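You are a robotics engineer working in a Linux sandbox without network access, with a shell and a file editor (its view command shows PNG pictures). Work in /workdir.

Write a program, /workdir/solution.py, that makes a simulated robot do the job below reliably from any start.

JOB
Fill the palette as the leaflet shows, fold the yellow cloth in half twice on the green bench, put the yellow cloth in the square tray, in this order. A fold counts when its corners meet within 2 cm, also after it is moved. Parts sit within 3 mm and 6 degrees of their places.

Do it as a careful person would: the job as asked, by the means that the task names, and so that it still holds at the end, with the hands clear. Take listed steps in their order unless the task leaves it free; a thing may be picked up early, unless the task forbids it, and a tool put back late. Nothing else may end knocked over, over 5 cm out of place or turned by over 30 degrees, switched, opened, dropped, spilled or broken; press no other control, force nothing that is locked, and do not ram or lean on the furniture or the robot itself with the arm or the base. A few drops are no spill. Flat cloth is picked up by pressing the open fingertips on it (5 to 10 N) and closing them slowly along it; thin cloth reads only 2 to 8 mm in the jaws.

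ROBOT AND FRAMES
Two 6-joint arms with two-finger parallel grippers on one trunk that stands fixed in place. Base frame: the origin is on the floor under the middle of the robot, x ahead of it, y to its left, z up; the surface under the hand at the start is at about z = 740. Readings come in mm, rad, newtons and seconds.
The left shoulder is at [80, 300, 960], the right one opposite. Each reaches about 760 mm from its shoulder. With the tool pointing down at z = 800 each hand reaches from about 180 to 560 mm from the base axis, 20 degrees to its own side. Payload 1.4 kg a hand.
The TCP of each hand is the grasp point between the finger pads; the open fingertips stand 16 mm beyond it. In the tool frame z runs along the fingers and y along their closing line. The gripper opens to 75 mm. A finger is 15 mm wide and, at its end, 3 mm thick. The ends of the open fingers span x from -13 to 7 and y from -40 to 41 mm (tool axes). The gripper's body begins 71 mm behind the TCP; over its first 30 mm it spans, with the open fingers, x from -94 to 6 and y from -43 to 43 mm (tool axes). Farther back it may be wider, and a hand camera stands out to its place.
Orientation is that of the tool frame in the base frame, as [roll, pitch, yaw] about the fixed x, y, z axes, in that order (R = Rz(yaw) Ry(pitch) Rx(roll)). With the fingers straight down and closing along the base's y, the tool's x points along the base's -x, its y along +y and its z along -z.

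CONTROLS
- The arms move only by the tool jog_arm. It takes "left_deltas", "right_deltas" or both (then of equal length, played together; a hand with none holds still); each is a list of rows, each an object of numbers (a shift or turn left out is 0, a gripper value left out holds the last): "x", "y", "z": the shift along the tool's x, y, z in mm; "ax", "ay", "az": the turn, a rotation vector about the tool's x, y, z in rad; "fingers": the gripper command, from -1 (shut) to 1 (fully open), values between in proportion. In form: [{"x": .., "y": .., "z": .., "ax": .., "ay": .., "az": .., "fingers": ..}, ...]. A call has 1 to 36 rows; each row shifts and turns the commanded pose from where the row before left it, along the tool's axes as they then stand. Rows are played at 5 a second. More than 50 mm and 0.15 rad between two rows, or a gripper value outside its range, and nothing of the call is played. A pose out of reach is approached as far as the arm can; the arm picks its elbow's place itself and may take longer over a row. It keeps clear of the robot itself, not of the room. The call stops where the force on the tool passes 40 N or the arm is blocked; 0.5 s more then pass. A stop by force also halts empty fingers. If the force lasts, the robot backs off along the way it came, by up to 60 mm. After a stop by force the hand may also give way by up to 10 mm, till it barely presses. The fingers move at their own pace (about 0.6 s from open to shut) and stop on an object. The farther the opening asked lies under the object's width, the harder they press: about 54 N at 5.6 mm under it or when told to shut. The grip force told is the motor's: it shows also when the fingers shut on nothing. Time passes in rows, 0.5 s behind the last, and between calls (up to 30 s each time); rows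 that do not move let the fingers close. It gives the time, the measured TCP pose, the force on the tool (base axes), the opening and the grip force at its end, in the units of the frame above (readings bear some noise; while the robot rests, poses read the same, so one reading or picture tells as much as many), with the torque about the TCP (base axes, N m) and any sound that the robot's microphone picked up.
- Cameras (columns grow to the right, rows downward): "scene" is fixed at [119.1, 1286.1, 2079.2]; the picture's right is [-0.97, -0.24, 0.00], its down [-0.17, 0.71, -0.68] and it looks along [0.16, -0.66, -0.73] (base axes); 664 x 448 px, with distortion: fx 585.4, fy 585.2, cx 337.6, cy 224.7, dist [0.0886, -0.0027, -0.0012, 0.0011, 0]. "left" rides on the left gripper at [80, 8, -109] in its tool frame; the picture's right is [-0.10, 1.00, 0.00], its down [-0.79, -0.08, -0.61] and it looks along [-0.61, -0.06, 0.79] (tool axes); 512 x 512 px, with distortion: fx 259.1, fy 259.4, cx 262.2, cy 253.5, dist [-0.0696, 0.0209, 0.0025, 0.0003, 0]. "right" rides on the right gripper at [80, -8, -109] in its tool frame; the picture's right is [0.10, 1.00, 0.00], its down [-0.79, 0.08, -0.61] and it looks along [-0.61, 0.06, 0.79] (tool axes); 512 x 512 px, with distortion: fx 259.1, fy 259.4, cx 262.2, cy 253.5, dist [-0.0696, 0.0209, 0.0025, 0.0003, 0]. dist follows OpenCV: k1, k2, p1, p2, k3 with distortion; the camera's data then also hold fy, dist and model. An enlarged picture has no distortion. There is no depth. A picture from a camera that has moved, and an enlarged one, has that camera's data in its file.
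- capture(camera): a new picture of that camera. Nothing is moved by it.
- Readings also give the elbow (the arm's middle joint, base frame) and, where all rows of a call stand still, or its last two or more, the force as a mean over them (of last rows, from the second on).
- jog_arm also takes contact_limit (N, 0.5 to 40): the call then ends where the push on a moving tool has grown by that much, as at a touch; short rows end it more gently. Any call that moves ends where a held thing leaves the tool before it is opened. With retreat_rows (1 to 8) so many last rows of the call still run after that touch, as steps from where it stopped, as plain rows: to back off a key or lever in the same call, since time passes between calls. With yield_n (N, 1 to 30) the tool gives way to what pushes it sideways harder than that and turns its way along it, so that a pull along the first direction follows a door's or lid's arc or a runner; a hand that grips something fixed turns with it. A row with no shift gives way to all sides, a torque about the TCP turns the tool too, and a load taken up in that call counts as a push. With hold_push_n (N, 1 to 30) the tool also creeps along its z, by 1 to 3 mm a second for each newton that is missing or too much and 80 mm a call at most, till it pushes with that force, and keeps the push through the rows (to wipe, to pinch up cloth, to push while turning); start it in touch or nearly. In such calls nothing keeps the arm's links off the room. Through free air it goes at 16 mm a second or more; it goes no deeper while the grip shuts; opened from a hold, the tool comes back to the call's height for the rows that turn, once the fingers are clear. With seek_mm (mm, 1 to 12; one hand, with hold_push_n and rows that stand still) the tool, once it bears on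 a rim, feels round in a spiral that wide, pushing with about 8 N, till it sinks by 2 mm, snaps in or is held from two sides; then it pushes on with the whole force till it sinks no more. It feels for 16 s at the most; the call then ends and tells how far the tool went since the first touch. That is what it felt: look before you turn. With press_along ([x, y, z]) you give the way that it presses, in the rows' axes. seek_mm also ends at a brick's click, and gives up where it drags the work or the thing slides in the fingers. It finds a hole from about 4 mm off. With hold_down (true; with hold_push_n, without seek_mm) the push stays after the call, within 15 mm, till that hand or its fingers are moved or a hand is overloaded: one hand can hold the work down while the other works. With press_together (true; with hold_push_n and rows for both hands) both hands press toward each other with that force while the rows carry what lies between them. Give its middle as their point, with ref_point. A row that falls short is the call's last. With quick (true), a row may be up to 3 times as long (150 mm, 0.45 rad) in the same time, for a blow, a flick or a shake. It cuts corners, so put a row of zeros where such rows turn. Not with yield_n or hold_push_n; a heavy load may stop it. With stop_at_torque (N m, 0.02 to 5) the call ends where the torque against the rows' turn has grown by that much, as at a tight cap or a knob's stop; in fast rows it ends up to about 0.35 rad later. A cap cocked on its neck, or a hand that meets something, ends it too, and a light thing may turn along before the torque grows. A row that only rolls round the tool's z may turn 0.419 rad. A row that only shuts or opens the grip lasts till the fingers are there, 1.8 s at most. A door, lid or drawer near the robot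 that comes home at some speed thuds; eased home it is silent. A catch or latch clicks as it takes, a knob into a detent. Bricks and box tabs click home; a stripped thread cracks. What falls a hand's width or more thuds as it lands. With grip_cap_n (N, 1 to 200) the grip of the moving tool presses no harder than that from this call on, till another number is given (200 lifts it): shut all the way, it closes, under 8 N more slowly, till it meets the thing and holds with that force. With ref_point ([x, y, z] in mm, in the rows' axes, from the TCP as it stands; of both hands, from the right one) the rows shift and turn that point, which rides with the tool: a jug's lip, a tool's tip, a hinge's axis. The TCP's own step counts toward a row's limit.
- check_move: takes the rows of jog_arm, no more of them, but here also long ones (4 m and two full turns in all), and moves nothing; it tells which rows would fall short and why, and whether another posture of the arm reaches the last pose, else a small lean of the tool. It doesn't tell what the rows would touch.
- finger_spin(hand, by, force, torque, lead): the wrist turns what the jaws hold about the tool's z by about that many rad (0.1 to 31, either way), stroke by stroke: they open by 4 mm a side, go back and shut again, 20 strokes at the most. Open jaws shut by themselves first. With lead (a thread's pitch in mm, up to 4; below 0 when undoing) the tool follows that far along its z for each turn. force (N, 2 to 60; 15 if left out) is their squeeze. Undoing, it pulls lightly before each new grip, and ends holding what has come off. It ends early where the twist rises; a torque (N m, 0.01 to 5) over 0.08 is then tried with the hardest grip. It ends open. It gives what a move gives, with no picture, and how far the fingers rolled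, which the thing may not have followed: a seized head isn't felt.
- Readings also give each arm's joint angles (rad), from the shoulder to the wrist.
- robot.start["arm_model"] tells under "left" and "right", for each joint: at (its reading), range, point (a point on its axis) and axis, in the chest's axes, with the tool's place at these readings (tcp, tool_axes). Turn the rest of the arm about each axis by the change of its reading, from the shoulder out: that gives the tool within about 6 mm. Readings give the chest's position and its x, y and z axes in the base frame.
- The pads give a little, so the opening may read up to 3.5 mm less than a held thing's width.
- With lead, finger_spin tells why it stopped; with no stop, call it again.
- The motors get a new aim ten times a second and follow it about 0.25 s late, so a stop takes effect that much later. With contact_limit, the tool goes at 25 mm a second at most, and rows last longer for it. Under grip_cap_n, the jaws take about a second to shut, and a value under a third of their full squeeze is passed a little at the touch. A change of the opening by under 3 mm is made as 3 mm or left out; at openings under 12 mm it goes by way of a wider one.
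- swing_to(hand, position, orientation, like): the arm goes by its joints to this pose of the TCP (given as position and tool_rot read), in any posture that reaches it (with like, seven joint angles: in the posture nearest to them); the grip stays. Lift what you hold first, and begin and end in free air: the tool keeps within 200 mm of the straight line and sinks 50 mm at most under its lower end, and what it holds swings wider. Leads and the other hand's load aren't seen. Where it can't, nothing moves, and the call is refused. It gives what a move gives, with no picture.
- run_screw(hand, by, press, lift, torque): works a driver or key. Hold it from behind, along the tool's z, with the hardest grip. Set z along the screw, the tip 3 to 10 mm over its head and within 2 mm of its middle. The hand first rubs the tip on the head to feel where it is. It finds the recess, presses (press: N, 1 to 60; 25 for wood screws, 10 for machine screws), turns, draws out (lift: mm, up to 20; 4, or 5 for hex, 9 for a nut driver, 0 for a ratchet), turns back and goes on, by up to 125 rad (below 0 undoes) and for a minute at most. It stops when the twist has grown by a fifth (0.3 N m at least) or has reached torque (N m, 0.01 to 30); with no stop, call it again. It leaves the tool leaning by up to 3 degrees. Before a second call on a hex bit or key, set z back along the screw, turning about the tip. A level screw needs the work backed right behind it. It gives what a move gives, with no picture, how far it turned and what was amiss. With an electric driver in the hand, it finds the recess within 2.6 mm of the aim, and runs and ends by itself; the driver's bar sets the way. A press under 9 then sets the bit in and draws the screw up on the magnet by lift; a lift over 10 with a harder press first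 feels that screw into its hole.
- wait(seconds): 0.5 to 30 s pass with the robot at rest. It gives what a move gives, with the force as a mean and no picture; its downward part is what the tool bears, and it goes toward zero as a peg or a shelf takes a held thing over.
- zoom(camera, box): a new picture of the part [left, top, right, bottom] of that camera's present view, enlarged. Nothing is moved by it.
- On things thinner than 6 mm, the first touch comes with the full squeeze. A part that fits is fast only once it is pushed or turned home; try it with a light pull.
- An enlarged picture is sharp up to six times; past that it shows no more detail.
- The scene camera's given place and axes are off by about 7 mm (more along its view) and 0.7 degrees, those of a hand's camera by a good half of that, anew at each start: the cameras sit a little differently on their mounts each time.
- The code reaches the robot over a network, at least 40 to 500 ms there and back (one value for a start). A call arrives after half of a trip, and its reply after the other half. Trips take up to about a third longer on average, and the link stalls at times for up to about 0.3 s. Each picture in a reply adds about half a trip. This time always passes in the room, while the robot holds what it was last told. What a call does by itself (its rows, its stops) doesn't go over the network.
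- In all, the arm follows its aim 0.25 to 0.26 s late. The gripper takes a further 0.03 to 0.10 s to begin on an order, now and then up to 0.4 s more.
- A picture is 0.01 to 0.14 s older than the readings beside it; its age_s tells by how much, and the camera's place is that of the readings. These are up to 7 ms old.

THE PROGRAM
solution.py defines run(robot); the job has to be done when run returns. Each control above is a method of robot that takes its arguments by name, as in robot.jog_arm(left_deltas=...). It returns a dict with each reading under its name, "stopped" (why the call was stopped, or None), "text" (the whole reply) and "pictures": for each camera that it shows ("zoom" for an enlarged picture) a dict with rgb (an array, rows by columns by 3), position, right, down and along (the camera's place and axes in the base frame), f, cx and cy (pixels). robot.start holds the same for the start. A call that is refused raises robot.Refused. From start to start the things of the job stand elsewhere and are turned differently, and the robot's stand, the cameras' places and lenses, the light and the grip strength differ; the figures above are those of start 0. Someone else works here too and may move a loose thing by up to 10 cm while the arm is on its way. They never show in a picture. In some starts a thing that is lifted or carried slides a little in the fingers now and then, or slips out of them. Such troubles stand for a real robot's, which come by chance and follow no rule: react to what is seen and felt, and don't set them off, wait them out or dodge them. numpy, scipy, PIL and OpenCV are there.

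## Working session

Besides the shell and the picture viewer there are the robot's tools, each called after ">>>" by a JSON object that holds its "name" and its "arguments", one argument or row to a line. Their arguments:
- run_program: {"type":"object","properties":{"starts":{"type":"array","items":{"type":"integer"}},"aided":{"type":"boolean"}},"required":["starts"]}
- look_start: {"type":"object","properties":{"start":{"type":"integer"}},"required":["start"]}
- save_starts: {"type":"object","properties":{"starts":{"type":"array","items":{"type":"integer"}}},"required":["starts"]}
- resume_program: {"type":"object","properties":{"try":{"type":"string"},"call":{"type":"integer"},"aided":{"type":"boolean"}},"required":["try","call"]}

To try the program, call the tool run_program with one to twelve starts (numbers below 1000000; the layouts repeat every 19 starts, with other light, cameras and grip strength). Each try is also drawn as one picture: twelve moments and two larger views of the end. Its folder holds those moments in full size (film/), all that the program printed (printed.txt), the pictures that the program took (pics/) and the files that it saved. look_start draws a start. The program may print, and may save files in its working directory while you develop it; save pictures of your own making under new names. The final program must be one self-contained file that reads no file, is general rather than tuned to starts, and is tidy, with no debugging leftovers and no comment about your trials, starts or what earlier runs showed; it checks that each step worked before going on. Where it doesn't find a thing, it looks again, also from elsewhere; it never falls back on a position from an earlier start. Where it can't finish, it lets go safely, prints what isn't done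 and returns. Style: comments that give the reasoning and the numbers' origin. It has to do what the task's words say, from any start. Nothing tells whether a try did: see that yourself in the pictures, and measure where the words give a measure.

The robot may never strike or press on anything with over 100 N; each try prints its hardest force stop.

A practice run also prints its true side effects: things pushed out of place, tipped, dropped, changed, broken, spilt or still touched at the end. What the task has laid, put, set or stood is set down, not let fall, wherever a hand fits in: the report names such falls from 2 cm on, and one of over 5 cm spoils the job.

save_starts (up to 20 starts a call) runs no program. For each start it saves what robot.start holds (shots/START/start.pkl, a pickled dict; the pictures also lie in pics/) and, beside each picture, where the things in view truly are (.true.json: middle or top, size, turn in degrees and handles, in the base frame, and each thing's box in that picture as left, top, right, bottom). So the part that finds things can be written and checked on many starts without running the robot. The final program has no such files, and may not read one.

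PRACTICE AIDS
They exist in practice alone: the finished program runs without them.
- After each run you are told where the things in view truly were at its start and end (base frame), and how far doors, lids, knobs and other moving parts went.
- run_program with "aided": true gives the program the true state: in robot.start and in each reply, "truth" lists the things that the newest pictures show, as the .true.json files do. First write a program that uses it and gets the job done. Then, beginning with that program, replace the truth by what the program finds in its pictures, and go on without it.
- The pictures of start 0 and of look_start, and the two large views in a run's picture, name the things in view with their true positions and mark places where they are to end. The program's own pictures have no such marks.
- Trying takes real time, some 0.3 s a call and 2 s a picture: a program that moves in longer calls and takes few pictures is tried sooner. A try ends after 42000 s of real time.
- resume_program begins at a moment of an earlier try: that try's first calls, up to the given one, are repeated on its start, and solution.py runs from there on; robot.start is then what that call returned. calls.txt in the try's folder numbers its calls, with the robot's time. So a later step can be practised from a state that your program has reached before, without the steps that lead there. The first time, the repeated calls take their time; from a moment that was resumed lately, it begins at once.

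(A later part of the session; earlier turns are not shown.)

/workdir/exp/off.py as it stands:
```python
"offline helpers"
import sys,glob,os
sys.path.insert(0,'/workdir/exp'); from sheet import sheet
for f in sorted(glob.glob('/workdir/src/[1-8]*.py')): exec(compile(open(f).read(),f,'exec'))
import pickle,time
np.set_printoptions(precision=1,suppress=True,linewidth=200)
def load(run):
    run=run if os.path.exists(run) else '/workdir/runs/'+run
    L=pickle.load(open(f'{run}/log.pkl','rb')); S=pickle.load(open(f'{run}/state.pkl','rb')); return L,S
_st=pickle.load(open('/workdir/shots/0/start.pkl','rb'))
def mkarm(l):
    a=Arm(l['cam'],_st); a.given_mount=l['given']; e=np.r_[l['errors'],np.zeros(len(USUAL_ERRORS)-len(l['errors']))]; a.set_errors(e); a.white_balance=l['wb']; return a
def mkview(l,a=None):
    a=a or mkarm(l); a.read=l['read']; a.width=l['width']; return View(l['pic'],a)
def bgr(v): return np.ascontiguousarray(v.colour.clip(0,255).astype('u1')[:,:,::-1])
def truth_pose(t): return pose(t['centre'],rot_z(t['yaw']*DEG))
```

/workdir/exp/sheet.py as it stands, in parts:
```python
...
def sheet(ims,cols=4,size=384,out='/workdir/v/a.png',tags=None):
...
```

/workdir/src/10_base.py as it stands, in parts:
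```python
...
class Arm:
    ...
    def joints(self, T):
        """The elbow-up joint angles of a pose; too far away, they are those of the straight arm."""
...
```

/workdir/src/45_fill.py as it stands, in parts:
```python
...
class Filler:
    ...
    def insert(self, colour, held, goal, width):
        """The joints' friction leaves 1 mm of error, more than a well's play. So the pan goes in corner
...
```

```bash
cd /workdir; for s in 3 9; do echo == $s; cut -c1-150 runs/016_start$s/notes.txt | grep -v "^  start"; done; grep -h "down\|sits" runs/016_start{4,13}/notes.txt | cut -c1-100 | paste - - 
```

```text
== 3
stock 8 94.0 
   red/red [ 2.9  3.8 -1.1] 1/0 0.85 
   blue/blue [ 2.1  1.6 -2.6] 24/24 0.74 
   black/black [ 2.   1.6 -0.4] 0/0 0.41 
   purple/purple [ 1.6  2.9 -0.2] 1/0 0.69 
   yellow/yellow [ 2.8  4.9 -0. ] 1/0 1.08 
   None/brown [1.1 6.3 0. ] 90/90 0.00 
   green/green [ 1.3  3.1 -0.5] 1/0 0.67 
   orange/orange [ 2.   0.9 -0.1] 0/0 1.09
place orange [380.  204.9 748.9] axis 1 lean 0 t 94.0 call 62
  down [0.4 1.5 0.9] [ 1.4 -1.4  4.5]
  sits [0.39, -0.2, 0.48] [-0.1  1.2 -0.2] cam [-1.  0. -0.] [341.0, 398.0, 757.0]
place yellow [502.8 415.9 758. ] axis 1 lean 0 t 113.3 call 80
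  down [-0.1 -0.2  1. ] [ 0.3 -0.3  3.1]
  sits [-0.18, 0.13, -0.01] [0.2 1.  0. ] cam [-1. -0.  0.] [342.0, 431.0, 757.0]
place purple [438.6 461.9 757.8] axis 1 lean 0 t 140.9 call 106
  down [0.6 0.7 1.3] [ 0.5 -2.   6.5]
  sits [0.73, -0.08, 0.3] [-0.2  1.2 -0. ] cam [-1. -0. -0.] [340.0, 330.0, 757.0]
place red [502.9 351.8 756.9] axis 1 lean 0 t 166.9 call 128
  down [1.  1.8 0.7] [ 0.9 -2.8  5.3]
  sits [0.81, -0.13, 0.34] [-0.2  1.3 -0.1] cam [-1.  0.  0.] [341.0, 363.0, 757.0]
place green [431.3 414.1 757.5] axis 1 lean 0 t 191.8 call 150
  down [ 0.  -0.3  1.5] [-1.2  1.1  5.8]
  sits [0.65, 0.13, 0.55] [0.  1.  0.4] cam [-1. -0.  0.] [278.0, 399.0, 757.0]
place blue [541.1 291.6 754.4] axis 1 lean 32 t 214.9 call 170
== 9
stock 8 49.7 
   red/red [ 1.8  4.6 -1.3] 0/0 0.95 
   yellow/yellow [ 2.3  1.3 -1.3] 0/0 1.15 
   blue/blue [ 2.2  3.3 -1. ] 1/0 0.90 
   orange/orange [1.9 0.4 0.5] 1/0 1.14 
   purple/purple [ 1.8  4.8 -0.4] 1/0 0.74 
   black/black [ 2.6  1.6 -1. ] 0/0 0.48 
   orange/brown [ 2.1  5.1 -1. ] 1/0 0.63 
   green/green [ 0.7 -0.5 -0.5] 0/0 0.70
place orange [434.9 200.4 749.5] axis 1 lean 0 t 49.7 call 40
  down [0.9 1.  0.6] [ 0.7 -1.2  5.1]
  sits [0.69, -0.15, 0.41] [0.1 1.3 0.4] cam [-1. -0.  0.] [386.0, 382.0, 757.0]
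place yellow [647.3 394.3 747.7] axis 1 lean 29 t 71.8 call 60
  down [-0.7 -0.9  6.4] [-3.7 -0.6  6.7]
  down [-1.   0.   6.5] [-0.8 -1.2 10.4]
  down [-1.3 -0.9  6.3] [-2.9 -2.   5.3]
  down [-0.2  0.1  6.4] [-1.6 -0.2  7.3]
  sits [-1.04, 0.47, -0.27] [-0.1 -0.8  0.1] cam [ 0.9 -0.  -0.5] [387.0, 416.0, 757.0]
place purple [481.8 478.8 757.6] axis 1 lean 0 t 123.6 call 107
  down [0.  1.1 2.5] [-0.2 -1.7  2.7]
  sits [0.6, 0.59, 0.22] [-0.1  1.3  0.4] cam [-1.  0.  0.] [386.0, 314.0, 757.0]
place red [542.8 385.6 756.7] axis 1 lean 3 t 150.2 call 130
  down [1.3 0.  0.3] [-1.2  0.1  0.8]
  sits [-0.46, 0.57, -0.27] [-0.  -1.2 -0. ] cam [ 1.  -0.  -0.1] [387.0, 348.0, 757.0]
place green [502.7 203.5 748.5] axis 1 lean 0 t 178.0 call 155
  down [-0.  -0.3  0.9] [0.3 1.1 4.6]
  sits [-0.49, -0.28, 0.23] [-0.1 -1.2 -0.4] cam [ 1. -0. -0.] [322.0, 383.0, 757.0]
place blue [552.2 288.3 757. ] axis 1 lean 0 t 205.7 call 183
  down [-1.7  1.9  7.5] [-3.  -2.6  8.5]
  down [0.  0.9 1.3] [-0.4 -2.1  2.4]
  sits [0.28, 0.44, 0.14] [-0.1  1.3  0. ] cam [-1. -0.  0.] [323.0, 417.0, 757.0]
place black [482.6 349.6 757. ] axis 1 lean 0 t 243.2 call 219
  down [0.3 1.1 3.6] [ 0.3 -2.9  9.3]
  sits [1.03, 0.23, -0.07] [-0.   1.3  0.1] cam [-1. -0. -0.] [322.0, 314.0, 757.0]
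place brown [571.1 485.1 757. ] axis 1 lean 0 t 273.6 call 246
  down [-0.3  0.4  1.9] [-0.8 -2.1  3.7]
  sits [0.59, -0.4, 0.01] [-0.   1.3 -0.2] cam [-1.  0.  0.] [322.0, 348.0, 757.0]
  down [1.5 1.4 0.9] [-1.6 -2.2  6.9]	  sits [0.4, -0.3, 0.45] [-0.1  1.2 -0.1] cam [-1.  0. -0.] [293.0, 282.0, 757.0]
  down [0.8 0.8 0.9] [-1.5 -2.   6.5]	  sits [0.28, -0.23, 0.52] [-0.   1.2  0.3] cam [-1. -0.  0.] [297.0, 315.0, 757.0]
  down [1.  1.5 2.1] [-0.7 -0.5  5.3]	  sits [0.44, 0.72, 0.51] [-0.1  1.1 -0.2] cam [-1.  0.  0.] [285.0, 214.0, 757.0]
  down [1.3 1.8 1.7] [-1.  -2.5  5.8]	  sits [0.37, -0.12, 0.26] [-0.2  1.3 -0.1] cam [-1.  0. -0.] [288.0, 248.0, 757.0]
  down [-0.4  0.6  1. ] [-0.4  2.3  7.4]	  sits [0.76, 0.59, 0.45] [0.1 1.3 0.3] cam [-1. -0.  0.] [229.0, 290.0, 757.0]
  down [-0.2 -0.5  2.6] [-1.4  3.3 10.6]	  sits [-0.77, -0.79, 0.38] [-0.2 -1.3  0.1] cam [ 1. -0.  0.] [233.0, 324.0, 757.0]
  down [-0.8  1.3  1.9] [-1.7  2.8 12. ]	  sits [0.37, 0.78, 0.53] [ 0.2  1.4 -0. ] cam [-1.   0.   0.1] [221.0, 222.0, 757.0]
  down [-0.6  0.5  0.7] [-1.   2.5  7.5]	  sits [1.18, 0.46, 0.47] [ 0.2  1.5 -0.1] cam [-1.  0.  0.] [225.0, 256.0, 757.0]
  down [ 0.1 -1.7  0.2] [-0.7 -0.3  2.4]	  sits [0.38, 0.1, 0.16] [-0.   1.2  0.2] cam [-1. -0. -0.] [287.0, 463.0, 757.0]
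  down [ 0.1  1.4 -0. ] [-0.2  1.2  5. ]	  sits [-0.74, -0.23, -0.03] [ 0.  -1.1  0.2] cam [ 1.  0. -0.] [287.0, 497.0, 757.0]
  down [-1.4  1.2  1. ] [-0.1 -1.5  7.2]	  sits [0.62, 0.61, 0.08] [-0.3  1.3 -0.8] cam [-1.  0. -0.] [287.0, 395.0, 757.0]
  down [-0.4  0.2  7.5] [-0.3  1.4 11.5]	  down [ 0.  -1.7  0.2] [0.  0.1 2.9]
  sits [-0.03, -0.3, -0.01] [ 0.1  1.2 -0.4] cam [-1.  0. -0.] [287.0, 429.0, 757.0]	  down [-0.1 -0.   1.7] [-0.8 -0.7  1.6]
  sits [0.2, -0.42, 0.32] [0.3 0.3 0.1] cam [0.  1.  0.3] [223.0, 463.0, 757.0]	  down [1.1 0.1 2.5] [-1.1 -0.1  3.5]
  sits [0.88, -0.01, 0.87] [ 0.5  0.  -0.4] cam [0.  1.  0.2] [223.0, 497.0, 757.0]	  down [0.2 0.8 1.2] [ 2.  -0.7  5.7]
  sits [0.52, 0.61, 0.12] [-0.9  0.  -0.1] cam [-0.  -1.   0.2] [223.0, 394.0, 757.0]	  down [ 6.7 -0.1  6.5] [-0.1 -3.5  7.9]
  down [ 7.7 -4.2  7.5] [-0.7 -2.2  8.4]	  down [ 6.8 -0.6  7.5] [ 0.5 -3.6  7.6]
  down [ 2.7 -0.5  6.6] [ -2.5 -12.6  22.7]	  sits [0.13, 0.14, 0.24] [ 0.6 -1.3 -0.8] cam [ 0.9 -0.   0.5] [223.0, 429.0, 757.0]
```

```bash
cd /workdir; tail -32 runs/016_start13/notes.txt | cut -c1-140; grep -A9 "place yellow" runs/016_start9/notes.txt | cut -c1-140; python3 - <<'E'
import sys; sys.path.insert(0,'exp')
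from off import *
ims=[];tags=[]
for r,c in(('016_start13','brown'),('016_start9','yellow')):
    L,S=load(r); ids=[i for i,l in enumerate(L) if l['tag']==c][-10:]
    for i in ids[:4]+ids[-2:]: ims.append(L[i]['pic']['rgb'][:,:,::-1]); tags.append(f'{r} {i}')
    a=mkarm(L[ids[-3]]); print(a.joints(L[ids[-3]]['read']).round(2).tolist())
sheet(ims,6,300,tags=tags)
E
```

```text
place purple [378.8 527.1 757.3] axis 1 lean 0 t 89.4 call 78
  start [1. 1.] [-0.6  0.3  0.3] held [0.3 0.4 5. ]
  down [-1.4  1.2  1. ] [-0.1 -1.5  7.2]
  sits [0.62, 0.61, 0.08] [-0.3  1.3 -0.8] cam [-1.  0. -0.] [287.0, 395.0, 757.0]
place red [481.5 356.4 757.1] axis 1 lean 0 t 111.7 call 100
  start [ 1. -1.] [0.3 0.3 0. ] held [1.8 0.3 7.4]
  down [-0.4  0.2  7.5] [-0.3  1.4 11.5]
  start [-1. -1.] [ 0.8 -0.3  0.3] held [1.8 0.3 7.4]
  down [ 0.  -1.7  0.2] [0.  0.1 2.9]
  sits [-0.03, -0.3, -0.01] [ 0.1  1.2 -0.4] cam [-1.  0. -0.] [287.0, 429.0, 757.0]
place green [388.1 449.5 757.9] axis 0 lean 17 t 140.5 call 128
  start [1. 1.] [0.7 0.6 0.2] held [4.2 0.2 8.2]
  down [-0.1 -0.   1.7] [-0.8 -0.7  1.6]
  sits [0.2, -0.42, 0.32] [0.3 0.3 0.1] cam [0.  1.  0.3] [223.0, 463.0, 757.0]
place blue [436.7 274.6 747.8] axis 0 lean 14 t 162.0 call 148
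  start [1. 1.] [-0.4 -0.4 -0.6] held [5.  0.2 7.8]
  down [1.1 0.1 2.5] [-1.1 -0.1  3.5]
  sits [0.88, -0.01, 0.87] [ 0.5  0.  -0.4] cam [0.  1.  0.2] [223.0, 497.0, 757.0]
place black [306.5 261.5 748.5] axis 0 lean 14 t 182.4 call 167
  start [1. 1.] [ 0.  -0.8 -0.1] held [3.3 0.3 7.8]
  down [0.2 0.8 1.2] [ 2.  -0.7  5.7]
  sits [0.52, 0.61, 0.12] [-0.9  0.  -0.1] cam [-0.  -1.   0.2] [223.0, 394.0, 757.0]
place brown [447.5 529.3 757.2] axis 1 lean 29 t 199.4 call 185
  start [-1. -1.] [-0.4 -0.6  0. ] held [7.3 0.4 7.3]
  down [ 6.7 -0.1  6.5] [-0.1 -3.5  7.9]
  start [ 1. -1.] [-0.3 -0.6 -0.2] held [7.3 0.4 7.3]
  down [ 7.7 -4.2  7.5] [-0.7 -2.2  8.4]
  start [-1. -1.] [-0.5 -0.7 -0.1] held [7.3 0.4 7.3]
  down [ 6.8 -0.6  7.5] [ 0.5 -3.6  7.6]
  start [ 1. -1.] [ 0.2  0.4 -0.2] held [7.3 0.4 7.3]
  down [ 2.7 -0.5  6.6] [ -2.5 -12.6  22.7]
  sits [0.13, 0.14, 0.24] [ 0.6 -1.3 -0.8] cam [ 0.9 -0.   0.5] [223.0, 429.0, 757.0]
place yellow [647.3 394.3 747.7] axis 1 lean 29 t 71.8 call 60
  start [-1. -1.] [ 0.3 -0.1  1.2] held [-5.4  0.1  5.3]
  down [-0.7 -0.9  6.4] [-3.7 -0.6  6.7]
  start [-1.  1.] [-1.1  0.9 -0.3] held [-5.4  0.1  5.4]
  down [-1.   0.   6.5] [-0.8 -1.2 10.4]
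  start [-1. -1.] [-0.2  0.2 -0.4] held [-5.4  0.1  5.4]
  down [-1.3 -0.9  6.3] [-2.9 -2.   5.3]
  start [-1.  1.] [-0.4  1.  -0.9] held [-5.4  0.1  5.4]
  down [-0.2  0.1  6.4] [-1.6 -0.2  7.3]
  sits [-1.04, 0.47, -0.27] [-0.1 -0.8  0.1] cam [ 0.9 -0.  -0.5] [387.0, 416.0, 757.0]
[0.04, 0.08, 2.87, 0.13, -0.47, 1.59]
[0.2, 0.46, 2.07, 0.5, -0.51, -1.34]
```

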